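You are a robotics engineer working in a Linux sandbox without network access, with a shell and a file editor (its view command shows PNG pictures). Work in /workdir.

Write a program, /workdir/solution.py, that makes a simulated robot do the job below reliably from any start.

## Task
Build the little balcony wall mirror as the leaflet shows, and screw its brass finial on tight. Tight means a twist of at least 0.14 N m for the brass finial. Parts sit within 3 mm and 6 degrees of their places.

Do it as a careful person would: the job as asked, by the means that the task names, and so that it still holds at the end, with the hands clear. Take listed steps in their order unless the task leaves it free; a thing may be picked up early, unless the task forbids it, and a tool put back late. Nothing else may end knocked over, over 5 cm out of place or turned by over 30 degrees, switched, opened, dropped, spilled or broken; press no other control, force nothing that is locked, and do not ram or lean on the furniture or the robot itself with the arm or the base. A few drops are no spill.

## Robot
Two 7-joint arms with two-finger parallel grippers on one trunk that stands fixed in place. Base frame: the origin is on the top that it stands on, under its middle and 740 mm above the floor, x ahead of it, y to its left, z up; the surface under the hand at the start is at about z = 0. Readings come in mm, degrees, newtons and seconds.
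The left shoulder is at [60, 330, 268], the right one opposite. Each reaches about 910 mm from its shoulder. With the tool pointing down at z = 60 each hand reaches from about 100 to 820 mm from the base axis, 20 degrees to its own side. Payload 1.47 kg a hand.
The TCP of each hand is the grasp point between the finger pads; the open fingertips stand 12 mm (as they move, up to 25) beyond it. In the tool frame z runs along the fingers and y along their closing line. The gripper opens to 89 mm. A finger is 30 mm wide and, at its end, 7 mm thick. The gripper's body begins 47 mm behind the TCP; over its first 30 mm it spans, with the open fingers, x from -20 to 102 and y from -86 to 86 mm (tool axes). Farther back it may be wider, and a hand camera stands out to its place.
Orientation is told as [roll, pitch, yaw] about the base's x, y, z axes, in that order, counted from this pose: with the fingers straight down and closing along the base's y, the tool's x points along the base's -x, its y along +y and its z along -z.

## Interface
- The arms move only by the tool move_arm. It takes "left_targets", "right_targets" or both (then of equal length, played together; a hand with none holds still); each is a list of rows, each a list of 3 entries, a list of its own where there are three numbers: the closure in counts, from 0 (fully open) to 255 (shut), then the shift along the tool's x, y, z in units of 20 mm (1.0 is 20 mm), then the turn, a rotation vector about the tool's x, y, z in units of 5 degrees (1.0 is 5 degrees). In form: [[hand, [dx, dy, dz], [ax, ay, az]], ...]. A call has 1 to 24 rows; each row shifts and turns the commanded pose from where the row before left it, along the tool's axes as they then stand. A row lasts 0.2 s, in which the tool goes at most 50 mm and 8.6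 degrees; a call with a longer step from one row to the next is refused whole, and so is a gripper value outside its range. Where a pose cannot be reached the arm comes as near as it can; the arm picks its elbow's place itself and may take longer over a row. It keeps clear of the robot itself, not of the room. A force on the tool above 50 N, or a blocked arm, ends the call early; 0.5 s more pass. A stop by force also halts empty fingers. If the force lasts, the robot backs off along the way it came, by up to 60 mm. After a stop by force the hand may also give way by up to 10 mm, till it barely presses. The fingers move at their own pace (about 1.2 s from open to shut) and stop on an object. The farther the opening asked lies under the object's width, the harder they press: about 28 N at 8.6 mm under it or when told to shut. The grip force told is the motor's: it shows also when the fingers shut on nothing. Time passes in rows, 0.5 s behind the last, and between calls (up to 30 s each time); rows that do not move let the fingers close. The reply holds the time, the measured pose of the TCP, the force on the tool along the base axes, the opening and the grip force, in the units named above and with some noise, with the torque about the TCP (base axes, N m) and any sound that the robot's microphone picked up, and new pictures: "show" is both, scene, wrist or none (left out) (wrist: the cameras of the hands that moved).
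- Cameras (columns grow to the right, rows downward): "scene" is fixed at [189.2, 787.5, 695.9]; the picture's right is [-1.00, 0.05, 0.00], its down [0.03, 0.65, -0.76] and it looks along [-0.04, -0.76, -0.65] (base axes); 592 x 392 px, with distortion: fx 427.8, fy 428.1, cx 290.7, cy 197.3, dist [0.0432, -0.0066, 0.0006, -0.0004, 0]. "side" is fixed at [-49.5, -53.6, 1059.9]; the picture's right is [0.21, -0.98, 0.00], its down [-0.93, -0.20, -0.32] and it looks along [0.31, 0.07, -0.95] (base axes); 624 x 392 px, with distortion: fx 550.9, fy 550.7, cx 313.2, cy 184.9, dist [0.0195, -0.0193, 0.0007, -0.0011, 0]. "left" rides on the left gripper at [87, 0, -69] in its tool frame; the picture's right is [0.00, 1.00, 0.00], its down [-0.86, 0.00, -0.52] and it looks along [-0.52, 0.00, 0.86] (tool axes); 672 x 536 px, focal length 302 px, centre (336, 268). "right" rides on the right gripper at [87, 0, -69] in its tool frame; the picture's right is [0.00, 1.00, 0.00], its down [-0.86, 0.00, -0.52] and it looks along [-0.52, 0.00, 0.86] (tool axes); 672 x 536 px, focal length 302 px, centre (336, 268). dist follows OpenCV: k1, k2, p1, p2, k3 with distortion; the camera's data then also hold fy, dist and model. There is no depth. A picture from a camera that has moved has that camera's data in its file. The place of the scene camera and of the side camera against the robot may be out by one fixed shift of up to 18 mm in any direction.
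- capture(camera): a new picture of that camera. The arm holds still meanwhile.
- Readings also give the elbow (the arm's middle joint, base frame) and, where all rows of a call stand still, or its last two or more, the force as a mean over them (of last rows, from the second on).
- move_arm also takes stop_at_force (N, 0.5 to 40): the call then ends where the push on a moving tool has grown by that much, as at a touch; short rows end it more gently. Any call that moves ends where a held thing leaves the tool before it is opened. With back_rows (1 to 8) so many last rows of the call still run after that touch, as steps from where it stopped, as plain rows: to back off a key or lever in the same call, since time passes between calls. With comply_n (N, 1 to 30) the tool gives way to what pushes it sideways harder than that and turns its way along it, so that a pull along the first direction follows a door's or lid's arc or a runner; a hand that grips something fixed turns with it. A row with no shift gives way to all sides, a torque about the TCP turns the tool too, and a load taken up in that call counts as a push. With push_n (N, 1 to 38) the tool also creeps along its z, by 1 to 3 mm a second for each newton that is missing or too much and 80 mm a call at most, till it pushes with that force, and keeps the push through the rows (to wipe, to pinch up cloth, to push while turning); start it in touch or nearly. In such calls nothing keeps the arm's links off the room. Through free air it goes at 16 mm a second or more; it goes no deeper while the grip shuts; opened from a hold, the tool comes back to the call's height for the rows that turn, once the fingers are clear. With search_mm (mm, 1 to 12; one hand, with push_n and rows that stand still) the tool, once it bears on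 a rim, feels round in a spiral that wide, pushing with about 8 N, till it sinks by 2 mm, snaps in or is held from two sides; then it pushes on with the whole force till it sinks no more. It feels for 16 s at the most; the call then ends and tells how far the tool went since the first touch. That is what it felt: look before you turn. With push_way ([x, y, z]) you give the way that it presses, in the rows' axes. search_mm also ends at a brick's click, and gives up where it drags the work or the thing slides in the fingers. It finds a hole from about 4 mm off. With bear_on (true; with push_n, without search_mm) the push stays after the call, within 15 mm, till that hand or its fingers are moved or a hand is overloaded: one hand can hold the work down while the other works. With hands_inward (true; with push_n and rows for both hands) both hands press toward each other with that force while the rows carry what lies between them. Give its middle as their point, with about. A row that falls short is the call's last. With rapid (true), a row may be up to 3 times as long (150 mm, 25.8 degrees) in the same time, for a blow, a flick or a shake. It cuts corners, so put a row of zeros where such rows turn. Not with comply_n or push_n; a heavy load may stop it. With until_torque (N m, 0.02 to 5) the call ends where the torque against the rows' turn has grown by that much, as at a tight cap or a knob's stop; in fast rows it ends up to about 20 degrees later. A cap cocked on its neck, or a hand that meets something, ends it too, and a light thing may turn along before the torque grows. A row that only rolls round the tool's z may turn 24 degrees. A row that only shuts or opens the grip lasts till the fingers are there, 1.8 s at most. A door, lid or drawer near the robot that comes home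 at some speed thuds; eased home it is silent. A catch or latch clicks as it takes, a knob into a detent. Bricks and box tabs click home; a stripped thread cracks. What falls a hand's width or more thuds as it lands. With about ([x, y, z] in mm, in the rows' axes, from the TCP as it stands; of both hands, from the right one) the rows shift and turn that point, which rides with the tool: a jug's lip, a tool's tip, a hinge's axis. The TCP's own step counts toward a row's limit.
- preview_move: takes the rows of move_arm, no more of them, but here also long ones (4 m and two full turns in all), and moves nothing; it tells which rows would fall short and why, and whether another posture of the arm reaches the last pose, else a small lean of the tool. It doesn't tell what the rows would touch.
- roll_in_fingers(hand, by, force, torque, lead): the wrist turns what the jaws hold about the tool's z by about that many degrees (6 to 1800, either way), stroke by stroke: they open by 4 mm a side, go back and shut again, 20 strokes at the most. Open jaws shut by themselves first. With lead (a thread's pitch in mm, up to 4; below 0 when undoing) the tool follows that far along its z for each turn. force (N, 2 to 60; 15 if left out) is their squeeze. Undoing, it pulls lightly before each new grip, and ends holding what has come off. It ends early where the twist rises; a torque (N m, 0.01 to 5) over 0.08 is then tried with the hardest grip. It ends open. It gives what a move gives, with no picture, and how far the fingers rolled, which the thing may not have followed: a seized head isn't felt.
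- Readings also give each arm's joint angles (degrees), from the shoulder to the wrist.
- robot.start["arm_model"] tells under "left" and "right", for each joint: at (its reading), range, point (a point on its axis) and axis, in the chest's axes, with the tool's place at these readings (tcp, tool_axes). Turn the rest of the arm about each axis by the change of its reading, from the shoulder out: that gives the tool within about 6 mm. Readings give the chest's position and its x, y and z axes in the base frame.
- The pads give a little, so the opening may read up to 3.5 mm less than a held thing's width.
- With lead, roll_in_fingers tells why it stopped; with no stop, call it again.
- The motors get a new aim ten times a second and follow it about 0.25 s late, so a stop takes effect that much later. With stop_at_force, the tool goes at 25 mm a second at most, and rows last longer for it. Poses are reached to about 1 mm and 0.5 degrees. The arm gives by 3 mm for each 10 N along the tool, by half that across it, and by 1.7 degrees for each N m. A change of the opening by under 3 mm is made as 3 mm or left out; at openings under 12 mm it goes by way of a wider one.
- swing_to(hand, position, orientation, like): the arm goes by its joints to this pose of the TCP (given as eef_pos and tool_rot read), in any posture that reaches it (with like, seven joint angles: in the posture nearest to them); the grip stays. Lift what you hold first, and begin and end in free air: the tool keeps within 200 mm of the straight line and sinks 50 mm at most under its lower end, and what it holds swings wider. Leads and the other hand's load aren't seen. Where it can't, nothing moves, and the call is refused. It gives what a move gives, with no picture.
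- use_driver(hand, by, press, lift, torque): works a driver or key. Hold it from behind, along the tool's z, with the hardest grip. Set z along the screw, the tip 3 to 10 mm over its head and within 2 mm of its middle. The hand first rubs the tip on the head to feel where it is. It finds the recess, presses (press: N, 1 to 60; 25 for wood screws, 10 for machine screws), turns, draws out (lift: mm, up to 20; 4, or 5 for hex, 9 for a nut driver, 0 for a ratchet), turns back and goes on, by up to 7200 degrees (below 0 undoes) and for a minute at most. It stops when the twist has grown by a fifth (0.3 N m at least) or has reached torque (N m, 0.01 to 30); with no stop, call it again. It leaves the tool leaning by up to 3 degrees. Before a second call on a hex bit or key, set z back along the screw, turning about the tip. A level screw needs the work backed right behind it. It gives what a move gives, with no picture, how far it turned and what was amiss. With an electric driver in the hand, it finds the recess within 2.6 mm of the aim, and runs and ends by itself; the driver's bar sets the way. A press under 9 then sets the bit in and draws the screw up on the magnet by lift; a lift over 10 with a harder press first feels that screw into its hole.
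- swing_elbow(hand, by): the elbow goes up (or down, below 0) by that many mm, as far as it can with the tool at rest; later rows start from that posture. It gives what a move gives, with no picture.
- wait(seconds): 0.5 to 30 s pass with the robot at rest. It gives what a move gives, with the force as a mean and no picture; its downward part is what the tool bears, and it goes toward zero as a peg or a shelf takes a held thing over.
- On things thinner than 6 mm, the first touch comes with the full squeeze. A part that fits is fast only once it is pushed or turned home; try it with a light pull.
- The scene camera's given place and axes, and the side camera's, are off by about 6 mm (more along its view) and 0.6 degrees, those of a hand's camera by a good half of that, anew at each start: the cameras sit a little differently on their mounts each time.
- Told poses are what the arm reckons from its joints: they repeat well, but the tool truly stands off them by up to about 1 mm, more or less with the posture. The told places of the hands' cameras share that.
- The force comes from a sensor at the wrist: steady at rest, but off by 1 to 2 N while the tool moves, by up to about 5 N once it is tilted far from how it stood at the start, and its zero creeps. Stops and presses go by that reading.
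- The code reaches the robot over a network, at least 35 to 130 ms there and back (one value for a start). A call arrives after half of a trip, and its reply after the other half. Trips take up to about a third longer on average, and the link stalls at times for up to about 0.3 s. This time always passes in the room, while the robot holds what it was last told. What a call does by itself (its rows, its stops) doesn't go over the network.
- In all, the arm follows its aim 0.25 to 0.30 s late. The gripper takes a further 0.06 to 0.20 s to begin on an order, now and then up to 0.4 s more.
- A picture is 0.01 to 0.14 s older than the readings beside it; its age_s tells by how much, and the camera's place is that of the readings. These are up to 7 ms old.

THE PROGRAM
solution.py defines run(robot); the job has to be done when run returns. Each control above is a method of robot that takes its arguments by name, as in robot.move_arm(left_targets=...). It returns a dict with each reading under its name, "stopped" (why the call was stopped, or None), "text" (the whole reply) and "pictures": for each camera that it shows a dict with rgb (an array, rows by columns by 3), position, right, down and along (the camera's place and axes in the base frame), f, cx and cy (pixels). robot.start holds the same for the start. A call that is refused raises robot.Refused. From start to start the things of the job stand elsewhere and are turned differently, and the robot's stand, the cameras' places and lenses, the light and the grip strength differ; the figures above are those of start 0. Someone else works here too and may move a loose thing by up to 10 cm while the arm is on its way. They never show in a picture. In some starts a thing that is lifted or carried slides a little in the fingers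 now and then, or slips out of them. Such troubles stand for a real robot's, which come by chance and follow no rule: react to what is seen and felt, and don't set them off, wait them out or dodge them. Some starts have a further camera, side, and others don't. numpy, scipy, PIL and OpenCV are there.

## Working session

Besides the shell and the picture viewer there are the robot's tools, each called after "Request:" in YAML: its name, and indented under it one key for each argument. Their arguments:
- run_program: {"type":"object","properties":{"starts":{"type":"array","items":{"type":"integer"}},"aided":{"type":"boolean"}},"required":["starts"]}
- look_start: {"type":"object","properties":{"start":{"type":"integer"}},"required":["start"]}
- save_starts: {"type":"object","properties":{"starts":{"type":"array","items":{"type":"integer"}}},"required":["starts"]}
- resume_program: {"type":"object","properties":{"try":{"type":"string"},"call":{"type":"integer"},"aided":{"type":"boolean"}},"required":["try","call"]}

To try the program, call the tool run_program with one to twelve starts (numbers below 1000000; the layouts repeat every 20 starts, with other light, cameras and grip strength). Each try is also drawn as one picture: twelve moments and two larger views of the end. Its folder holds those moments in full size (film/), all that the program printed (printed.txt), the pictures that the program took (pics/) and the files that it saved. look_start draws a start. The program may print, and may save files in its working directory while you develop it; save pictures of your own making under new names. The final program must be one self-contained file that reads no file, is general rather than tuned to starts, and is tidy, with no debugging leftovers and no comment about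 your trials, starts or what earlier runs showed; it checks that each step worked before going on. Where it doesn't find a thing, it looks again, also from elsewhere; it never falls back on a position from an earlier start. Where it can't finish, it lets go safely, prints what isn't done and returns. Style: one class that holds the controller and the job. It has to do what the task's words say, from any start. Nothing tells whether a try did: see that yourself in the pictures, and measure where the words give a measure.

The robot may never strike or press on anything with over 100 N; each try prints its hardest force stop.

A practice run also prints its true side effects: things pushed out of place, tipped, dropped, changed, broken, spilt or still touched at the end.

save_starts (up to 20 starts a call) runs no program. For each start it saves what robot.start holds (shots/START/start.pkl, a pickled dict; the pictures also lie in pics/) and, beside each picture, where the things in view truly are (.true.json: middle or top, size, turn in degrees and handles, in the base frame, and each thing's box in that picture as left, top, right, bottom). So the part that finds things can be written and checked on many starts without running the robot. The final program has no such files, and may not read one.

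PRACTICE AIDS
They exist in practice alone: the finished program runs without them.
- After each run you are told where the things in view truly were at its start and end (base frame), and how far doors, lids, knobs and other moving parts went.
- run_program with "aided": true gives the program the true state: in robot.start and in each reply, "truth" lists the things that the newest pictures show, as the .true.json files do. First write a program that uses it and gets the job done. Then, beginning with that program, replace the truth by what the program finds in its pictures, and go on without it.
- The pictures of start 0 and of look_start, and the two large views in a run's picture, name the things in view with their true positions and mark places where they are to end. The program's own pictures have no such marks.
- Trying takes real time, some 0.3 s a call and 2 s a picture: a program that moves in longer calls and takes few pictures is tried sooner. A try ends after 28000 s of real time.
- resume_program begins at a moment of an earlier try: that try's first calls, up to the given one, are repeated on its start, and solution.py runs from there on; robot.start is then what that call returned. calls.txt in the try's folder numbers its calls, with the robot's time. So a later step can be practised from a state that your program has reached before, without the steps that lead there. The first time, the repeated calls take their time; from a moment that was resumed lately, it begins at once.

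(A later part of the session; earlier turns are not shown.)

```bash
cd /workdir; cat src/50_look.py src/60_handle.py
```

```text
    # ------------------------------------------------------------ looking

    def snap(self, hand):
        picture = self.call("capture", camera=hand)["pictures"][hand]
        axes = np.transpose([picture[name] for name in ("right", "down", "along")])
        camera = np.eye(4)
        camera[:3, :3], camera[:3, 3] = Rotation.from_matrix(axes).as_matrix(), picture["position"]
        if len(self.casts[hand]) < 7:
            self.casts[hand].append(colour_gains(picture["rgb"]))
        image = np.float32(picture["rgb"] * np.median(self.casts[hand], axis=0))
        return Record(image=cv2.GaussianBlur(image, (0, 0), 0.6), camera=camera @ self.mounts[hand],
                      focal=picture["f"], centre=np.array([picture["cx"], picture["cy"]]),
                      hand=hand, tool=self.tool(hand), gap=self.gap(hand))

    def blockers(self, view, without=()):
        """What may hide a thing in the picture."""
        things = [thing for thing in self.things if thing.trust > TRUSTED and thing.kind not in TRAYS
                  and not any(thing is other for other in without)]
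        return [(view.tool, gripper_solids(view.gap)[0])] + self.solids_of(things)

    def floor_at(self, point):
        trays = [thing for thing in self.things if thing.kind in TRAYS]
        inside = any(distance(carry(inverse(tray.pose), [(*point[:2], 2)]), SHAPES[tray.kind].solids[0])[0] < 0
                     for tray in trays)
        return 5.0 if inside else 0.0

    def settled(self, kind, pose):
        """The nearest pose in which the thing rests on the table or on a tray."""
        posture = max(POSTURES[kind], key=lambda posture: posture[2, :3] @ pose[2, :3])
        rest = frame(yaw=bearing((pose @ inverse(posture))[:3, 0])) @ posture
        middle = carry(pose, SHAPES[kind].middle)
        floor = self.floor_at(middle) if kind in GRASPS else 0.0
        return shifted(rest, np.r_[(middle - carry(rest, SHAPES[kind].middle))[:2], floor])

    def refit(self, view, kind, pose, blockers):
        guess = self.settled(kind, pose)
        middle = frame(carry(guess, SHAPES[kind].middle))
        return fit(view, SHAPES[kind], guess, middle, (4, 4, 1, 0.3, 0.3, 4), blockers)

    def track(self, view, thing):
        """Fits a resting thing where it was last seen. Tells whether the picture shows it there."""
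        model, blockers = SHAPES[thing.kind], self.blockers(view, [thing])
        result = self.refit(view, thing.kind, thing.pose, blockers)
        close = detail(view, thing.kind, thing.pose) > CLOSE.get(thing.kind, 0) and result.seen > 0.6
        if result.seen < (0.15 if thing.kind == "sill" else 0.5) or not (close or result.match > thing.trust - 0.2):
            return False
        if thing.kind in ("short railing", "canopy") and result.match > TRUSTED:
            middle = frame(carry(result.pose, model.middle))
            rival = self.refit(view, thing.kind, middle @ frame(yaw=180) @ inverse(middle) @ result.pose, blockers)
            thing.lead += (result.match - rival.match) * (detail(view, thing.kind, thing.pose) / 40) ** 2
            if thing.lead < 0:
                result, thing.lead = rival, -thing.lead
        thing.trust = result.match if close else max(thing.trust, result.match)
        if result.match > TRUSTED:
            thing.pose = result.pose
        return result.match > TRUSTED

    def spot(self, view, family):
        """All things of this family that the picture seems to show."""
        earlier = sum(FAMILIES[:FAMILIES.index(family)], ())
        known = [thing for thing in self.things if thing.trust > TRUSTED and thing.kind not in TRAYS
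                 and (thing.carrier or thing.kind in earlier)]
        masks = [(view.tool, gripper_solids(view.gap)[0])] + self.solids_of(known)
        covered = silhouette(view, masks + (self.robot_parts(view.hand) if "pillar" in earlier else []))
        blockers, found = self.blockers(view, sum(map(self.loose, family), [])), []
        for kind in family:
            postures = POSTURES[kind] if kind in self.upset else POSTURES[kind][:1]
            for sighting in sightings(view, kind, postures, covered, blockers):
                result = self.refit(view, kind, sighting.pose, blockers)
                enough = 0.75 if kind in TRAYS else max(TRUSTED, FOUND - sighting.score)
                if result.seen > enough and result.match > enough and detail(view, kind, result.pose) > 14:
                    found.append(Record(kind=kind, pose=result.pose, carrier=None, trust=result.match, lead=0.0))
        return found

    def review(self, view, families=FAMILIES):
        """Brings the loose things up to date with the picture, and adds those that are missing."""
        for family in families:
            loose = sum(map(self.loose, family), [])
            wanted = {kind: 1 + (kind in PAIRS) - sum(thing.kind == kind for thing in self.things if thing.carrier)
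                      for kind in family}
            for thing in loose:
                self.track(view, thing)
            if len(loose) < sum(wanted.values()) or any(thing.trust < SURE for thing in loose):
                rest = [thing for thing in self.things if thing.kind not in family or thing.carrier]
                self.things = rest + list(best_company(loose + self.spot(view, family), wanted))

    def look_from(self, hand, pose, families=FAMILIES):
        self.park(OTHER[hand])
        self.travel(hand, pose)
        view = self.snap(hand)
        self.review(view, families)
        return view

    def locate(self, hand, kind):
        """The surest loose thing of this kind; while there is none, both hands go round their lookouts."""
        for side, number in [(side, n) for side in (hand, OTHER[hand]) for n in range(len(LOOKOUTS))] + [(None, 0)]:
            trusted = [thing for thing in self.loose(kind) if thing.trust > TRUSTED]
            if trusted:
                return max(trusted, key=lambda thing: thing.trust)
            if side and joints_for(self.arms[side], lookout(side, number)) is not None:
                self.look_from(side, lookout(side, number))
        raise RuntimeError(f"the {kind} is nowhere to be seen")

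    def survey(self, hand):
        """Finds how the hand's camera truly sits, from pictures of the sill taken all round, and what they show."""
        model, centre = SHAPES["sill"], frame((0, 0, 50))
        views = [self.look_from(hand, lookout(hand, number), FAMILIES[:2])
                 for number in ((0, 1, 2) if hand == "right" else (1,))]
        self.locate(hand, "leaflet")
        self.locate(hand, "sill")
        way = bearing(self.sill.pose[:3, 3] - self.arms[hand].points[0])
        shots = []
        for turn, reach, lean in ((50, 330, 20), (115, 370, 0), (180, 310, 25), (245, 370, 0), (310, 330, 20)):
            pose = viewpoint(carry(self.sill.pose, centre[:3, 3]), reach, way - SIDES[hand] * turn, lean)
            if joints_for(self.arms[hand], pose) is None or self.room(hand, [pose], self.obstacles(hand)) < 25:
                continue
            view = self.look_from(hand, pose, FAMILIES[:2])
            views.append(view)
            result = fit(view, model, self.sill.pose, self.sill.pose @ centre, (8, 8, 8, 2, 2, 4),
                         self.blockers(view, [self.sill]), (10, 6, 4, 3, 2, 2))
            if result.match > TRUSTED and result.seen > 0.5:
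                shots.append((view.camera, inverse(view.camera) @ result.pose @ centre))
        rest = self.settled("sill", self.sill.pose) @ centre

        def misses(changes):
            back = inverse(rest @ twist(changes[6:]))
            errors = [untwist(back @ camera @ twist(changes[:6]) @ seen) / (0.5, 0.5, 1, 0.3, 0.3, 0.15)
                      for camera, seen in shots]
            return np.concatenate(errors + [changes / (3, 3, 3, 0.4, 0.4, 0.4, 99, 99, 0.3, 0.05, 0.05, 99)])

        answer = least_squares(misses, np.zeros(12))
        if len(shots) < 3 or np.abs(answer.fun).max() > 5:
            raise RuntimeError(f"the {hand} camera's pictures of the sill disagree")
        self.mounts[hand] = self.mounts[hand] @ twist(answer.x[:6])
        self.sill.pose = rest @ twist(answer.x[6:]) @ inverse(centre)
        for view in views:
            view.camera = view.camera @ twist(answer.x[:6])
            self.review(view)

    # ------------------------------------------------------------ choosing where to take hold

    def awkwardness(self, hand, tool, gaps, obstacles):
        """The cost of coming straight down to this pose; infinite where the room or the reach is lacking."""
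        if any(clearance(carry(tool, hand_cloud(gap)[0]), hand_cloud(gap)[1], obstacles, 1.0) < 1.0 for gap in gaps):
            return np.inf
        points, margins = hand_cloud(max(gaps))
        room = 10.0
        for rise in (8, 30, 70, 130):
            room = clearance(carry(tool, points) + UP * rise, margins, obstacles, room)
        arm = self.arms[hand]
        angles = joints_for(arm, tool) if room > 1.0 else None
        if angles is None or joints_for(arm, shifted(tool, UP * 100), angles) is None:
            return np.inf
        return 12 / room + max(0, 30 - np.abs(arm.limits.T - angles).min()) / 12

    def reaches(self, hand, tool):
        step = untwist(inverse(self.tool(hand)) @ tool)
        row = [self.closures[hand], (step[:3] / 20).tolist(), (step[3:] / 5).tolist()]
        text = self.call("preview_move", **{hand + "_targets": [row]})["text"]
        return "every row is in reach" in text or "another posture of the arm reaches" in text

    def ranked(self, hand, options, gaps, obstacles):
        """Of the options, each with a tool pose and a cost, those that have room, the cheapest first."""
        rated = []
        for option in sorted(options, key=lambda option: option.cost):
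            if sum(other.cost < option.cost + 1.5 for other in rated) > 3:
                break
            option.cost += self.awkwardness(hand, option.tool, gaps, obstacles)
            if option.cost < np.inf:
                rated.append(option)
        return sorted(rated, key=lambda option: option.cost)

    def seatings(self, hand, step, hold, width, without):
        """The ways to bring a part that lies so in the hand to its seat; best is to face the sill's front."""
        options = []
        for turn in likenesses(step.kind):
            tool = self.sill.pose @ step.seat @ turn @ inverse(hold)
            facing = np.cos(np.radians(bearing(tool[:3, 1]) - 90 - bearing(self.sill.pose[:3, 1])))
            options.append(Record(tool=tool, seat=step.seat @ turn, cost=1 - facing))
        return self.ranked(hand, options, (width, width + 10), self.obstacles(hand, without))

    def plan_grasp(self, hand, thing, grasps, sequel):
        """The cheapest grasp, counting the cheapest of the ways on from there that the sequel lists."""
        plans, obstacles, own = [], self.obstacles(hand, thing), self.solids_of([thing])
        for choice in sorted(grasps, key=lambda choice: choice.cost) + [None]:
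            while plans and (choice is None or plans[0].cost < choice.cost + 3):
                plan = plans.pop(0)
                if self.reaches(hand, plan.tool):
                    return plan
            if choice is None:
                return None
            gap = choice.width + 16
            tools = [thing.pose @ turn @ choice.tool for turn in likenesses(thing.kind)]
            options = [Record(tool=tool, grasp=choice, cost=choice.cost + tilt_of(tool @ FINGERS_DOWN) / 30)
                       for tool in tools if abs(tool[2, 1]) < 0.1 and tool[2, 2] < -0.4]
            if options and clearance(carry(options[0].tool, hand_cloud(gap)[0]), 0.0, own) > 3:
                options = self.ranked(hand, options, (choice.width, gap), obstacles)
                for onward in sequel(choice)[:1] if options else ():
                    plans += [Record(tool=option.tool, grasp=choice, cost=option.cost + onward.cost) for option in options]
                    plans.sort(key=lambda plan: plan.cost)

    # ------------------------------------------------------------ picking up

    def find_again(self, hand, kind, plan):
        """Looks once more; gives the thing and the tool's pose for it, or None if the plan no longer holds."""
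        view = self.snap(hand)
        self.review(view)
        options = [(thing, thing.pose @ turn @ plan.grasp.tool) for thing in self.loose(kind)
                   if self.track(view, thing) for turn in likenesses(kind)]
        for thing, tool in sorted(options, key=lambda option: sum(apart(option[1], plan.tool)))[:1]:
            gaps = (plan.grasp.width, plan.grasp.width + 16)
            if max(apart(tool, plan.tool)) < 10 and self.awkwardness(hand, tool, gaps, self.obstacles(hand, thing)) < 99:
                return thing, tool
        return None

    def pick(self, hand, kind, choose):
        """Takes a loose thing of this kind by the grasp that choose plans for it, and lifts it."""
        self.park(OTHER[hand])
        for _ in range(6):
            plan = choose(self.locate(hand, kind))
            if plan is None:
                raise RuntimeError(f"the {hand} hand finds no way to take the {kind}")
            self.set_gap(hand, plan.grasp.width + 16)
            self.travel(hand, shifted(plan.tool, UP * 110))
            found = self.find_again(hand, kind, plan)
            if found:
                thing, plan.tool = found
                top = carry(thing.pose, SHAPES[kind].points)[:, 2].max()
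                lowest = carry(plan.tool, hand_cloud(plan.grasp.width + 16)[0])[:, 2].min()
                self.move(hand, shifted(plan.tool, UP * (top - lowest + 12)))
                found = self.find_again(hand, kind, plan)
            if found:
                return self.grip(hand, *found, plan.grasp.width)
        raise RuntimeError(f"the {kind} is not where it seems to be")

    def grip(self, hand, thing, tool, width):
        self.move(hand, shifted(tool, UP * (self.tool(hand)[2, 3] - tool[2, 3] - 4)))
        self.move(hand, tool, 4.0, stop_at_force=6)
        self.set_gap(hand, 0)
        if not width - 4 < self.gap(hand) < width + 2:
            self.set_gap(hand, width + 16)
            raise RuntimeError(f"the fingers missed the {thing.kind}")
        thing.carrier, thing.pose, thing.width = hand, inverse(self.tool(hand)) @ thing.pose, width
        self.move(hand, shifted(tool, UP * 15), 4.0)
        self.move(hand, shifted(tool, UP * 60))
        self.check_hold(self.snap(hand))

    def check_hold(self, view):
        """Finds how the part lies between the fingers."""
        thing = self.load(view.hand)
        pads = view.tool @ frame((0, 0, fingertip(view.gap) - 8))
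        result = fit(view, SHAPES[thing.kind], self.place_of(thing), pads, (2, 0.7, 1, 0.4, 3, 0.4),
                     self.blockers(view, [thing]))
        if result.match < TRUSTED or view.gap < thing.width - 4:
            raise RuntimeError(f"the {thing.kind} has slipped")
        thing.pose = inverse(view.tool) @ result.pose
        return result

    # ------------------------------------------------------------ putting down

    def press_down(self, hand, goal, force=3):
        """Sinks gently a little past the goal. Tells how far above it the hand has stopped."""
        self.play(hand, self.rows(hand, shifted(goal, -3 * UP), 1.2), stop_at_force=force)
        return self.tool(hand)[2, 3] - goal[2, 3]

    def let_go(self, hand, carrier, pose):
        thing = self.load(hand)
        self.set_gap(hand, thing.width + 10)
        thing.carrier, thing.pose = carrier, pose
        self.move(hand, shifted(self.tool(hand), UP * 25), 8.0)
        self.move(hand, shifted(self.tool(hand), UP * 60))

    def line_up(self, hand, step):
        """Brings the part over its seat. Gives the seat, turned as the part is, and the tool's pose there."""
        thing = self.load(hand)
        for _ in range(4):
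            self.locate(hand, "sill")
            plans = self.seatings(hand, step, thing.pose, thing.width, thing)
            plan = next((plan for plan in plans if self.reaches(hand, plan.tool)), None)
            if plan is None:
                raise RuntimeError(f"the {hand} hand finds no way to the seat of the {step.kind}")
            self.travel(hand, shifted(plan.tool, UP * (step.entry + 70)))
            for rise in (6, 3):
                view = self.snap(hand)
                self.check_hold(view)
                self.review(view, [("sill",)])
                goal = self.sill.pose @ plan.seat @ inverse(thing.pose)
                if self.sill.trust < TRUSTED or max(apart(goal, plan.tool)) > 10:
                    break
                self.move(hand, shifted(goal, UP * (step.entry + rise)), 15.0)
            else:
                return plan.seat, goal
        raise RuntimeError("the sill is not where it seems to be")

    def insert(self, hand, step):
        seat, goal = self.line_up(hand, step)
        short = self.press_down(hand, goal)
        if short > 2.5:
            raise RuntimeError(f"the {step.kind} does not go into its seat")
        self.let_go(hand, "sill", seat)

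    def add(self, step):
        hand = step.hand
        self.pick(hand, step.kind, lambda thing: self.plan_grasp(
            hand, thing, GRASPS[step.kind],
            lambda choice: self.seatings(hand, step, inverse(choice.tool), choice.width, thing)))
        self.insert(hand, step)
```

```bash
cd /workdir; cat src/30_vision.py; cat dev/prac.py dev/run_a.py dev/lib2.py dev/sv.py dev/t18.py dev/t19.py dev/t20.py
```

```text
# ---------------------------------------------------------------- pictures

def ramp(value, low, high):
    return np.clip((value - low) / (high - low), 0, 1)


def hues(rgb):
    """Red over green, green over blue, and brightness, as logarithms."""
    logs = np.log(np.maximum(rgb, 0) + 6)
    return logs[..., 0] - logs[..., 1], logs[..., 1] - logs[..., 2], logs[..., 1]


def colour_gains(rgb):
    """Gains that take the colour cast out of a picture which shows mostly the wooden top."""
    warm, deep, light = hues(cv2.blur(rgb, (5, 5))[:480:4, ::4].astype(float))
    wood = (light > 4.1) & (np.abs(warm - 0.3) < 0.25) & (np.abs(deep - 0.38) < 0.33)
    if wood.mean() < 0.1:
        return np.ones(3)
    wood &= warm + deep > np.median((warm + deep)[wood])
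    return np.exp([0.17 - np.median(warm[wood]), 0, np.median(deep[wood]) - 0.25])


def likeness(rgb):
    """How much each pixel is like each of the colours, from 0 to 1, along a new last axis."""
    warm, deep, light = hues(rgb)
    return np.stack([
        ramp(-warm - deep, 0.25, 0.55),
        ramp(warm, 0.27, 0.47) * ramp(-deep, -0.05, 0.1),
        ramp(warm, 0.5, 0.75) * ramp(0.3 - np.abs(deep - 0.15), -0.1, 0.05),
        ramp(deep, 0.55, 0.85) * ramp(-warm, -0.75, -0.55),
        ramp(deep, 0.4, 0.62) * ramp(-warm, -0.9, -0.7),
        ramp(-np.abs(warm + deep), -0.29, -0.17) * ramp(light, 3.8, 4.2),
    ], -1)


def project(view, points):
    local = carry(inverse(view.camera), points)
    return local[:, :2] / np.maximum(local[:, 2:], 1.0) * view.focal + view.centre


def ground(view, pixel, height):
    """The point at that height which the pixel shows."""
    ray = (pixel - view.centre) / view.focal @ view.camera[:3, :2].T + view.camera[:3, 2]
    return view.camera[:3, 3] + ray * (height - view.camera[2, 3]) / np.minimum(ray[..., 2:], -0.05)


def contour(model, eye):
    """The edge points that face the eye, their outward normals across the line of sight, colours, kinds."""
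    points, along, normals = model.edges[:, 0:3], model.edges[:, 3:6], model.edges[:, 6:9]
    sight = eye - points
    sight /= norm(sight, axis=1, keepdims=True)
    across = np.cross(along, sight)
    facing = ((normals * sight).sum(1) > 0.1) & (norm(across, axis=1) > 0.2)
    rows = [np.c_[points, across, model.edges[:, 9:]][facing]]
    radius, height, radial, axial, colour = model.flanks.T
    cosine = (radius - axial * (eye[2] - height) / radial) / max(norm(eye[:2]), 1e-6)
    for side in (-1, 1):
        angle = np.arctan2(eye[1], eye[0]) + side * np.arccos(np.clip(cosine, -1, 1))
        out = np.c_[np.cos(angle), np.sin(angle)]
        rows.append(np.c_[out * radius[:, None], height, out * radial[:, None], axial, colour,
                          0 * colour][np.abs(cosine) < 1])
    rows = np.vstack(rows)
    return rows[~hidden(eye, rows[:, :3], model.solids, -0.3)]


def visible_contour(view, model, pose, blockers):
    """The contour in the base frame, without what lies outside the picture or behind the blockers."""
    rows = contour(model, carry(inverse(pose), view.camera[:3, 3]))
    rows[:, :3], rows[:, 3:6] = carry(pose, rows[:, :3]), rows[:, 3:6] @ pose[:3, :3].T
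    pixels = project(view, rows[:, :3])
    keep = ((pixels > 3) & (pixels < np.array(view.image.shape[1::-1]) - (4, 38))).all(1)
    for place, solids in blockers:
        back = inverse(place)
        keep &= ~hidden(carry(back, view.camera[:3, 3]), carry(back, rows[:, :3]), solids, 1.0)
    return rows[keep], keep.mean() if len(keep) else 0.0


def find_edges(view, pixels, normals, colours, hollow, reach):
    """Along each normal: the offset in pixels of the likeliest edge, and how clear it is (0 to 1)."""
    width = int(np.clip(round(reach * 0.8), 3, 8))
    steps = np.arange(-2 * reach - width - 1, 2 * reach + width + 1.1) / 2
    lines = 0
    for aside in (-0.8, 0.8):
        spots = (pixels[:, None] + steps[None, :, None] * normals[:, None]
                 + aside * (normals[:, ::-1] * (-1, 1))[:, None]).astype(np.float32)
        lines = lines + cv2.remap(view.image, spots[..., 0], spots[..., 1], cv2.INTER_CUBIC,
                                  borderMode=cv2.BORDER_REPLICATE) / 2
    every = np.arange(len(pixels))
    inner = np.arange(width + 1, len(steps) - width - 1)
    slope = np.pad(norm(lines[:, 2:] - lines[:, :-2], axis=2), ((0, 0), (1, 1)))

    def sides(values):
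        return (sum(values[:, inner - k] for k in range(2, width + 1)) / (width - 1),
                sum(values[:, inner + k] for k in range(2, width + 1)) / (width - 1))

    own, beyond = sides(likeness(lines)[every, :, colours.astype(int)])
    light, light_beyond = sides(lines.mean(2) + 15)
    sharp = ramp(slope[:, inner] / (light + light_beyond), 0.01, 0.06)
    score = np.where(hollow[:, None] > 0, ramp(1 - light_beyond / light, 0.02, 0.3) * (0.3 + 0.7 * own),
                     np.maximum(own - beyond, 0.55 * own)) * sharp
    score *= (slope[:, inner] >= slope[:, inner - 1]) & (slope[:, inner] > slope[:, inner + 1])
    strength = slope[:, inner] / (slope[:, inner].max(1, keepdims=True) + 1e-6)
    best = (score * (0.6 + 0.4 * strength) * np.exp(-0.5 * (steps[inner] / (0.8 * reach)) ** 2)).argmax(1)
    before, peak, after = (slope[every, inner[best] + k] for k in (-1, 0, 1))
    fine = np.clip(0.25 * (before - after) / np.minimum(before - 2 * peak + after, -1e-6), -0.25, 0.25)
    return steps[inner[best]] + fine, score[every, best]


def fit(view, model, guess, pivot, spread, blockers=(), reaches=(8, 5, 3, 2, 2)):
    """Draws the model onto the picture's edges.

    The pose may differ from the guess by about the spread: three shifts and three turns, in the pivot's frame.
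    The result tells the pose, the share of its contour in sight, and the share of that which matches.
    """
    change, local = np.zeros(6), inverse(pivot) @ guess
    to_camera = inverse(view.camera) @ pivot
    result = Record(pose=guess, seen=0.0, match=0.0, change=change)
    for reach in reaches:
        pose = pivot @ twist(change) @ local
        rows, seen = visible_contour(view, model, pose, blockers)
        if len(rows) < 12:
            return Record(pose=guess, seen=0.0, match=0.0, change=0 * change)
        pixels = project(view, rows[:, :3])
        normals = (rows[:, 3:6] @ view.camera[:3, :3])[:, :2]
        normals /= norm(normals, axis=1, keepdims=True)
        offsets, scores = find_edges(view, pixels, normals, rows[:, 6], rows[:, 7], reach)
        planes = np.c_[normals, -(((pixels - view.centre) * normals).sum(1) + offsets) / view.focal]
        fixed = carry(local @ inverse(pose), rows[:, :3])
        for _ in range(4):
            points = carry(twist(change), fixed)
            in_camera = carry(to_camera, points)
            scale = view.focal / in_camera[:, 2]
            misses = (planes * in_camera).sum(1) * scale
            pushes = planes @ to_camera[:3, :3] * scale[:, None]
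            slopes = np.c_[pushes, np.radians(np.cross(points - change[:3], pushes))]
            weights = ramp(scores, 0.1, 0.5) / (1 + (misses / (0.2 * reach)) ** 2) / (0.3 * reach) ** 2
            firmness = 1 / np.square(spread)
            change = change - np.linalg.solve(slopes.T @ (slopes * weights[:, None]) + np.diag(firmness),
                                              slopes.T @ (weights * misses) + firmness * change)
        good = ramp(scores, 0.1, 0.3) * ramp(-np.abs(misses), -1.2, -0.6)
        pose = pivot @ twist(change) @ local
        spin = untwist(inverse(guess) @ pose)[5] if model.period == 0 else 0
        result = Record(pose=pose @ frame(yaw=-spin), seen=seen, match=good.mean(), change=change)
    return result


def silhouette(view, obstacles):
    """Which pixels the solids cover."""
    mask = np.zeros(view.image.shape[:2], np.uint8)
    for pose, solids in obstacles:
        for box in solids:
            points = carry(pose, surface([box], max(box.high - box.low) / 4))
            points = points[carry(inverse(view.camera), points)[:, 2] > 25]
            if len(points):
                cv2.fillConvexPoly(mask, cv2.convexHull(project(view, points).round().astype(np.int32)), 1)
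    return cv2.dilate(mask, np.ones((5, 5))) > 0


def evidence_of(view, kind, covered):
    """For each pixel, from -1 to 1, how much it speaks for the kind; 0 where that cannot be told."""
    colours = likeness(view.image)
    share = colours[..., SHAPES[kind].colour]
    if kind == "dome":
        light = hues(view.image)[2]
        share = share * ramp(light - cv2.GaussianBlur(light, (0, 0), 18), -0.2, 0.2)
    elif SHAPES[kind].colour == WHITE:
        share = colours.max(2)
    elif kind in ("sill", "canopy"):
        width = int(70 * view.focal / max(view.camera[2, 3], 150)) | 1
        share = cv2.morphologyEx(cv2.medianBlur(np.float32(share), 5), cv2.MORPH_CLOSE, np.ones((width, width)))
    evidence = np.where(covered, 0, 2 * share - 1).astype(np.float32)
    evidence[-36:] = 0
    return evidence


def best_cover(view, model, rests, evidence, seed, slack):
    """Lays the model's outline over the evidence near the seed; gives the best contrast (up to 1) and pose."""
    outlines = []
    for rest in rests:
        middle = carry(rest, model.middle)
        corners = project(view, carry(shifted(rest, ground(view, seed, middle[2]) - middle), model.hull))
        outlines.append(cv2.convexHull((corners - seed).astype(np.float32))[:, 0])
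    span = min(max(np.abs(corners).max() for corners in outlines), 500)
    zoom = min(1.0, 36 / span)
    half, play = int(span * zoom) + 6, int(slack * span * zoom) + 2
    warp = np.c_[np.eye(2) * zoom, half + play - seed * zoom]
    patch = cv2.warpAffine(cv2.blur(evidence, (int(1 / zoom) | 1,) * 2), warp, (2 * (half + play) + 1,) * 2)
    best = (-1.0, None, None)
    for rest, corners in zip(rests, outlines):
        stencil = np.zeros((2 * half + 1,) * 2, np.uint8)
        cv2.fillConvexPoly(stencil, ((corners * zoom + half) * 16).round().astype(np.int32), 1, cv2.LINE_8, 4)
        ring = cv2.dilate(stencil, np.ones((7, 7))) - stencil
        weights = np.float32(stencil / max(stencil.sum(), 1) - ring / max(ring.sum(), 1)) / 2
        _, score, _, place = cv2.minMaxLoc(cv2.matchTemplate(patch, weights, cv2.TM_CCORR))
        if score > best[0]:
            best = (score, rest, seed + (np.array(place) - play) / zoom)
    score, rest, pixel = best
    middle = carry(rest, model.middle)
    return score, shifted(rest, ground(view, pixel, middle[2]) - middle), pixel


def sightings(view, kind, postures, covered, blockers):
    """The places where the picture seems to show a thing of this kind, the likeliest first."""
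    model, evidence = SHAPES[kind], evidence_of(view, kind, covered)
    size = np.sort(np.ptp(model.hull, axis=0))[1:] * view.focal / max(view.camera[2, 3], 100)
    density = cv2.blur(np.maximum(evidence, 0), (int(size[0] * 0.6) | 1,) * 2)
    density *= in_workspace(ground(view, np.indices(density.shape[::-1]).T, carry(postures[0], model.middle)[2]))
    found = []
    for _ in range(8):
        _, peak, _, seed = cv2.minMaxLoc(density)
        if peak < 0.1:
            break
        cv2.circle(density, seed, int(size[0] * 0.7), 0, -1)
        seed = np.array(seed, float)
        for posture in postures:
            turns = [0] if model.period == 0 and tilt_of(posture) < 1 else range(0, 360, 10)
            score, pose, pixel = best_cover(view, model, [frame(yaw=a) @ posture for a in turns], evidence, seed, 0.8)
            for turns in (range(-15, 16, 3), range(-3, 4)) if score > 0.2 else ():
                score, pose, pixel = best_cover(view, model, [frame(yaw=a) @ pose for a in turns], evidence, pixel, 0.2)
            if score < 0.3 or not in_workspace(pose[:3, 3]):
                continue
            taken = cv2.convexHull(project(view, carry(pose, model.hull)).astype(np.int32))
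            cv2.fillConvexPoly(density, taken, 0)
            middle = frame(carry(pose, model.middle))
            for half_turn in (0, 180) if model.period == 360 and kind != "leaflet" else (0,):
                guess = middle @ frame(yaw=half_turn) @ inverse(middle) @ pose
                result = fit(view, model, guess, middle, (8, 8, 3, 1, 1, 5), blockers, (6, 4, 3, 2, 2))
                result.score = score
                found.append(result)
    return sorted(found, key=lambda result: -result.score - result.match)


def in_workspace(points):
    return (points[..., 0] > -40) & (points[..., 0] < 660) & (np.abs(points[..., 1]) < 680)


def detail(view, kind, pose):
    """How many pixels across the thing shows."""
    size = np.ptp(SHAPES[kind].hull, axis=0).prod() ** (1 / 3)
    return size * view.focal / norm(carry(pose, SHAPES[kind].middle) - view.camera[:3, 3])


def overlap(one, other):
    """Whether two resting things claim the same ground."""
    prints = []
    for thing in (one, other):
        corners = carry(thing.pose, SHAPES[thing.kind].hull)[:, :2]
        corners = corners[:, None] + 4 * np.array([(1, 0), (0, 1), (-1, 0), (0, -1)])
        prints.append(cv2.convexHull(np.float32(corners).reshape(-1, 2)))
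    return cv2.intersectConvexConvex(*prints)[0] > 0.25 * min(map(cv2.contourArea, prints))


def best_company(candidates, wanted):
    """The most trusted set of things that do not overlap and has no more of a kind than wanted."""
    options = []
    for kind, count in wanted.items():
        own = sorted((thing for thing in candidates if thing.kind == kind), key=lambda thing: -thing.trust)[:8]
        options.append([group for size in range(count + 1) for group in itertools.combinations(own, size)])
    companies = sorted((sum(groups, ()) for groups in itertools.product(*options)),
                       key=lambda company: -sum(thing.trust + 0.01 for thing in company))
    return next(company for company in companies
                if not any(overlap(*pair) for pair in itertools.combinations(company, 2)))




# ---- practice wrapper (logging only)
import pickle,time,traceback
np.set_printoptions(precision=1,suppress=True,linewidth=200)
KIND={'mirror wall sill':'sill','short railing':'short railing','long railing':'long railing','turned pillar':'pillar','red canopy':'canopy','white dome':'dome','brass finial':'finial','balcony mirror leaflet':'leaflet','canopy tray':'canopy tray','railing tray':'railing tray'}
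LOG=open('log.txt','w')
def log(*a): print(*a,file=LOG,flush=True)
def brief(p): return '%s y%.1f t%.1f'%(p[:3,3].round(1),bearing(p[:3,0]) if tilt_of(p)<45 or abs(p[2,0])<0.5 else bearing(p[:3,2]),tilt_of(p))
_fit=fit; FITS=[]
def fit(view,model,guess,pivot,spread,*a,**k):
    r=_fit(view,model,guess,pivot,spread,*a,**k); return r
class P(MirrorBuilder):
    n=0; views=None
    def call(self,control,**a):
        try: r=super().call(control,**a)
        except self.robot.Refused as e: log('   REFUSED',control,str(e)[:200]); raise
        self.n+=1
        h=a.get('hand') or ('left' if 'left_targets' in a else 'right')
        if control=='preview_move': 'every row' in r['text'] or 'another posture' in r['text'] or log('   #%d preview'%self.n,r['text'][:200])
        elif control!='capture' and (r['stopped'] or set(a)-{'left_targets','right_targets','hand','position','orientation','like'} or 'sound' in r['text'].lower() or 'hear' in r['text'].lower()):
            log('   #%d t%.0f'%(self.n,r['time']),control,{k:v for k,v in a.items() if 'targets' not in k and k not in('hand','position','orientation','like')},'->',np.array(r[h+'_eef_pos']),'F',np.array(r[h+'_force']),'gap',r[h+'_finger_gap'],'|',r['stopped'],'|',' '.join(l for l in r['text'].split('\n') if not l.startswith(('left_','right_','time','chest')))[:260])
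        return r
    def snap(self,hand):
        v=super().snap(hand); v.n=self.n
        self.views=self.views or {}
        self.views[self.n]=dict(camera=v.camera,focal=v.focal,centre=v.centre,tool=v.tool,gap=v.gap,hand=hand,gains=np.median(self.casts[hand],axis=0),truth=self.readings.get('truth'),readings={k:x for k,x in self.readings.items() if k.startswith(('left_','right_'))},before=[(t.kind,self.place_of(t),t.carrier,t.trust) for t in self.things])
        self.last=self.n
        return v
    def note(self,view):
        self.views[view.n]['after']=[(t.kind,self.place_of(t),t.carrier,t.trust) for t in self.things]; self.views[view.n]['camera']=view.camera
    def review(self,view,*a,**k):
        t0=time.process_time(); super().review(view,*a,**k); self.note(view)
        log('#%d review %s %.1fs:'%(view.n,view.hand,time.process_time()-t0),' '.join('%s%s:%.2f%s'%(t.kind[:3],t.kind.split()[-1][0],t.trust,self.err(t,view)) for t in sorted(self.things,key=lambda t:list(SHAPES).index(t.kind)) if not t.carrier))
    def err(self,t,view):
        tr=[x for x in self.views[view.n]['truth'] or [] if KIND.get(x['name'])==t.kind]
        if not tr or t.kind=='leaflet': return ''
        m=SHAPES[t.kind]; pts=surface(m.solids,400.); c=carry(self.place_of(t),(pts.min(0)+pts.max(0))/2)
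        x=min(tr,key=lambda x:norm(c-x['centre'])); e=norm(c-x['centre']); dy=wrapped(bearing(self.place_of(t)[:3,0])-x['yaw']) if m.period else 0
        if m.period==180: dy=wrapped(2*dy)/2
        return '(e%.0f,%.0f)'%(e,dy) if e>2.5 or abs(dy)>2.5 else ''
    def survey(self,hand):
        super().survey(hand); log('calibrated',hand,untwist(self.mounts[hand]).round(2).tolist(),'sill',brief(self.sill.pose))
    def save(self):
        pickle.dump(self.views,open('views.pkl','wb'))
    def plan_grasp(self,hand,thing,*a):
        t0=time.process_time(); n=self.n; p=super().plan_grasp(hand,thing,*a)
        log('plan',hand,thing.kind,brief(thing.pose),'%.1fs %d previews'%(time.process_time()-t0,self.n-n),p and ('cost %.1f tool %s hd %.0f lean %.0f local %s'%(p.cost,p.tool[:3,3],bearing(p.tool[:3,1])-90,np.degrees(np.arcsin(p.tool[2,0])),p.grasp.tool[:3,3])))
        return p
    def check_hold(self,view):
        t=self.load(view.hand)
        try: r=super().check_hold(view)
        finally: self.note(view)
        log('#%d hold'%view.n,t.kind,'m%.2f s%.2f'%(r.match,r.seen),r.change.round(2).tolist(),'gap',view.gap); return r
    def track(self,view,thing):
        old=thing.pose; r=super().track(view,thing)
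        if thing.kind=='sill' and self.load(view.hand): log('#%d sill'%view.n,r,'%.2f'%thing.trust,untwist(inverse(old)@thing.pose).round(2).tolist(),'z%.2f'%thing.pose[2,3])
        return r
    def press_down(self,hand,goal,*a,**k):
        r=super().press_down(hand,goal,*a,**k); log('PRESS',self.load(hand).kind,'short %.1f'%r,'off',(self.tool(hand)-goal)[:2,3].round(2).tolist()); return r
def run(robot):
    b=P(robot)
    try:
        b.survey('right'); b.survey('left')
        for t in b.things: log(t.kind,brief(t.pose),round(t.trust,2),round(t.lead,2))
        for s in STEPS[:7]:
            log('==== STEP',s.kind); b.add(s)
        print('done')
    except Exception: log(traceback.format_exc()); print(traceback.format_exc()[-200:])
    b.save()
import glob,pickle,sys,time
exec(compile(''.join(open(f).read() for f in sorted(glob.glob('/workdir/src/*.py'))),'all_src','exec'))
exec('def overlay'+open('/workdir/dev/lib.py').read().split('def overlay')[1].split('def loadview')[0])
np.set_printoptions(precision=2,suppress=True,linewidth=170)
def runviews(run,only=None):
    run=glob.glob('/workdir/runs/'+run)[0]
    V=pickle.load(open(run+'/views.pkl','rb')); out={}
    F=sorted((f for f in glob.glob(run+'/pics/*.png') if not f.split('/')[-1].startswith('000')),key=lambda f:int(f.split('/')[-1].split('_')[0]))
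    if len(F)!=len(V): print('count mismatch',len(F),len(V))
    for (n,d),f in zip(V.items(),F[-len(V):] if len(F)>len(V) else F):
        if only is not None and n not in only: continue
        im=cv2.imread(f)
        if im is None: continue
        rgb=im[...,::-1]
        out[n]=Record(**d,rgb=rgb,n=n,image=cv2.GaussianBlur(np.float32(rgb*d['gains']),(0,0),0.6),run=run.split('/')[-1])
    return out
def builder(v,state='before'):
    st=pickle.load(open('/workdir/shots/0/start.pkl','rb'))
    b=MirrorBuilder(Record(start=st)); b.readings.update(getattr(v,'readings',{}))
    if not hasattr(v,'readings'):
        o=OTHER[v.hand]; b.readings[o+'_eef_pos']=[300,SIDES[o]*480,440]; b.readings[o+'_joint angles']=joints_for(b.arms[o],tool_pose((300,SIDES[o]*480,440),180))
    if state:
        L=getattr(v,state,v.before)
        sill=[p for k,p,c,t in L if k=='sill']
        for k,p,c,t in L:
            b.things.append(Record(kind=k,pose=inverse(v.tool)@p if c in SIDES else inverse(sill[0])@p if c else p,carrier=c,trust=t,lead=0.0))
    return b
def show(b,v,things,size=(480,400),label='',**k):
    return overlay(v,[(SHAPES[t.kind],b.place_of(t),b.blockers(v,[t])) for t in things],size,label,**k)
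# show views: run n1,n2,.. kinds [full]
exec(open('/workdir/dev/lib2.py').read())
ims=[]
args=sys.argv[1:]; full='full' in args; args=[a for a in args if a!='full']
size=(740,600)
if args[0][0]=='x': size=tuple(map(int,args[0][1:].split(','))); args=args[1:]
for run,ns,kinds in zip(args[::3],args[1::3],args[2::3]):
    ns=[int(x) for x in ns.split(',')]; V=runviews(run,ns)
    for n in ns:
        v=V[n]; b=builder(v,'after')
        th=[t for t in b.things if t.kind in kinds.split(',') or (t.carrier in SIDES and 'held' in kinds)]
        ims.append(show(b,v,th,size,'%s #%d'%(v.run,n),full=full))
sheet(ims,min(len(ims),1500//size[0]))
exec(open('/workdir/dev/lib2.py').read())
exec('KIND='+open('/workdir/dev/lib.py').read().split('KIND=')[1].split('def loadview')[0])
import json
np.set_printoptions(precision=0)
def layout(s):
    st=pickle.load(open(f'/workdir/shots/{s}/start.pkl','rb')); b=MirrorBuilder(Record(start=st)); seen=set()
    for f in glob.glob(f'/workdir/shots/{s}/pics/*.true.json'):
        for t in json.load(open(f))['things']:
            key=(t['name'],tuple(t['centre']))
            if key in seen: continue
            seen.add(key); k,T=truepose(t); b.things.append(Record(kind=k,pose=T,carrier=None,trust=1,lead=0))
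    for t in b.things:
        if t.kind in GRASPS: t.pose=b.settled(t.kind,t.pose)
    if not b.loose('leaflet'): b.things.append(Record(kind='leaflet',pose=frame((450,-250,0),yaw=-90)@frame(roll=58),carrier=None,trust=1,lead=0))
    for h in SIDES:
        P=tool_pose((PARK[0],SIDES[h]*PARK[1],PARK[2]),180); b.readings[h+'_eef_pos']=P[:3,3]; b.readings[h+'_tool_rot']=[0,0,180]; b.readings[h+'_joint angles']=joints_for(b.arms[h],P)
    b.reaches=lambda *a:True
    return b
PARK=(250,480,520)
if __name__=='__main__':
  for s in map(int,sys.argv[1].split(',')):
    b=layout(s); out=[]; t0=time.time()
    for st in STEPS[:7]:
        th=b.loose(st.kind)[0]; o=''
        for h in (st.hand,OTHER[st.hand]):
            p=b.plan_grasp(h,th,GRASPS[st.kind],lambda c:b.seatings(h,st,inverse(c.tool),c.width,th))
            o+=h[0]+('%.0f/%.0f'%(p.cost,np.degrees(np.arcsin(p.tool[2,0]))) if p else '--')+' '
            if p and p.cost<7: break
        out.append(o.ljust(14)); th.carrier='sill'; th.pose=st.seat
    print(s,'|'.join(out),'%.0fs'%(time.time()-t0),flush=True)
exec(open('/workdir/dev/t18.py').read().split("if __name__")[0])
np.set_printoptions(precision=1)
b=layout(int(sys.argv[1])); st=STEPS[0]; th=b.loose(st.kind)[0]; th.carrier='sill'; th.pose=st.seat
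st=STEPS[1]; th=b.loose(st.kind)[0]; print(th.pose[:3,3])
def cl(tool,gap,obs):
    p,m=hand_cloud(gap); L=[(round(clearance(carry(tool,p),m,[o]),1),i) for i,o in enumerate(obs)]; return min(L)
obs=b.obstacles('left',th); print([(i+7,t.kind) for i,t in enumerate(t for t in b.things if t is not th)])
for g in GRASPS['short railing']:
    if g.tool[0,3]<-18: print(g.tool[:3,3],round(np.degrees(np.arcsin(g.tool[2,0]))),'pick',cl(th.pose@g.tool,22,obs),cl(shifted(th.pose@g.tool,UP*20),22,obs),'seat',cl(b.sill.pose@st.seat@g.tool,16,obs),joints_for(b.arms['left'],th.pose@g.tool) is not None)
exec(open('/workdir/dev/lib2.py').read())
V=runviews('013_start2'); ns=sorted(V)[-7:]; print(ns)
def wire(im,v,pose,solids,S,o,col):
    for bx in solids:
        P=carry(pose,surface([bx],max(bx.high-bx.low)/6)); P=P[carry(inverse(v.camera),P)[:,2]>20]
        if len(P): cv2.polylines(im,[cv2.convexHull((((project(v,P)-o+0.5)*S-0.5)*16).astype(np.int32))],True,col,1,cv2.LINE_AA,4)
ims=[]
if sys.argv[1]=='g':
  for n in ns[:4]:
    v=V[n]; b=builder(v); T=b.tool('left'); c=project(v,carry(T,[(20,0,-50)]))[0]; o=(c-(125,110)).astype(int); S=3
    im=cv2.resize((255*np.clip(v.image[o[1]:o[1]+220,o[0]:o[0]+250,::-1]/255,0,1)**0.55).astype(np.uint8),None,fx=S,fy=S,interpolation=cv2.INTER_CUBIC)
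    a,r=gripper_solids(b.gap('left')); wire(im,v,T,a,S,o,(0,255,0)); wire(im,v,T,r,S,o,(0,0,255)); ims.append(im[::-1,::-1])
else:
  for n in ns[4:]:
    v=V[n]; im=np.ascontiguousarray((255*np.clip(v.image[...,::-1]/255,0,1)**0.6).astype(np.uint8)); wire(im,v,np.eye(4),TRUNK,1,0,(0,255,0))
    for s in(-1,1): wire(im,v,frame((60,330*s,0)),COLUMN,1,0,(0,0,255))
    ims.append(im[::-1,::-1])
sheet(ims,2,sys.argv[2])
```

View /workdir/start0/pics/000_scene.png

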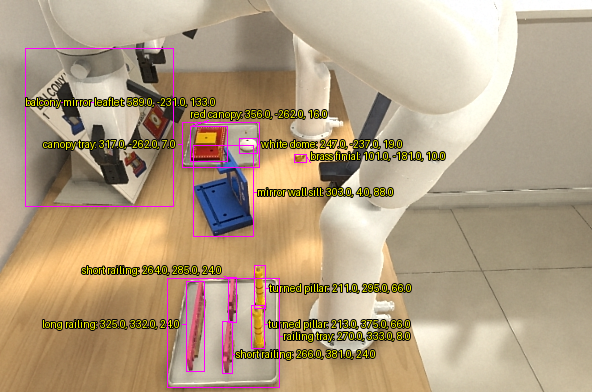

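```bash
cd /workdir; ls pics | head -80; ls runs/011_start5 runs/011_start5/pics | head -60; ls shots
```

```text
a.png
b.png
c.png
leaf0.png
leaf1.png
leaf2.png
leaf3.png
leaf4.png
m_scene0.png
m_scene1.png
runs/011_start5:
calls.txt
film
film.png
log.txt
pics
printed.txt
solution.py
views.pkl

runs/011_start5/pics:
000_left.json
000_left.png
000_right.json
000_right.png
000_scene.json
000_scene.png
000_side.json
000_side.png
003_right.json
003_right.png
006_right.json
006_right.png
009_right.json
009_right.png
014_right.json
014_right.png
017_right.json
017_right.png
019_right.json
019_right.png
021_right.json
021_right.png
024_right.json
024_right.png
028_left.json
028_left.png
031_left.json
031_left.png
033_left.json
033_left.png
036_left.json
036_left.png
038_left.json
038_left.png
041_left.json
041_left.png
094_left.json
094_left.png
096_left.json
096_left.png
103_left.json
103_left.png
109_left.json
109_left.png
112_left.json
112_left.png
0
1
10
11
12
13
14
15
16
17
18
19
2
3
4
5
6
7
8
9
```

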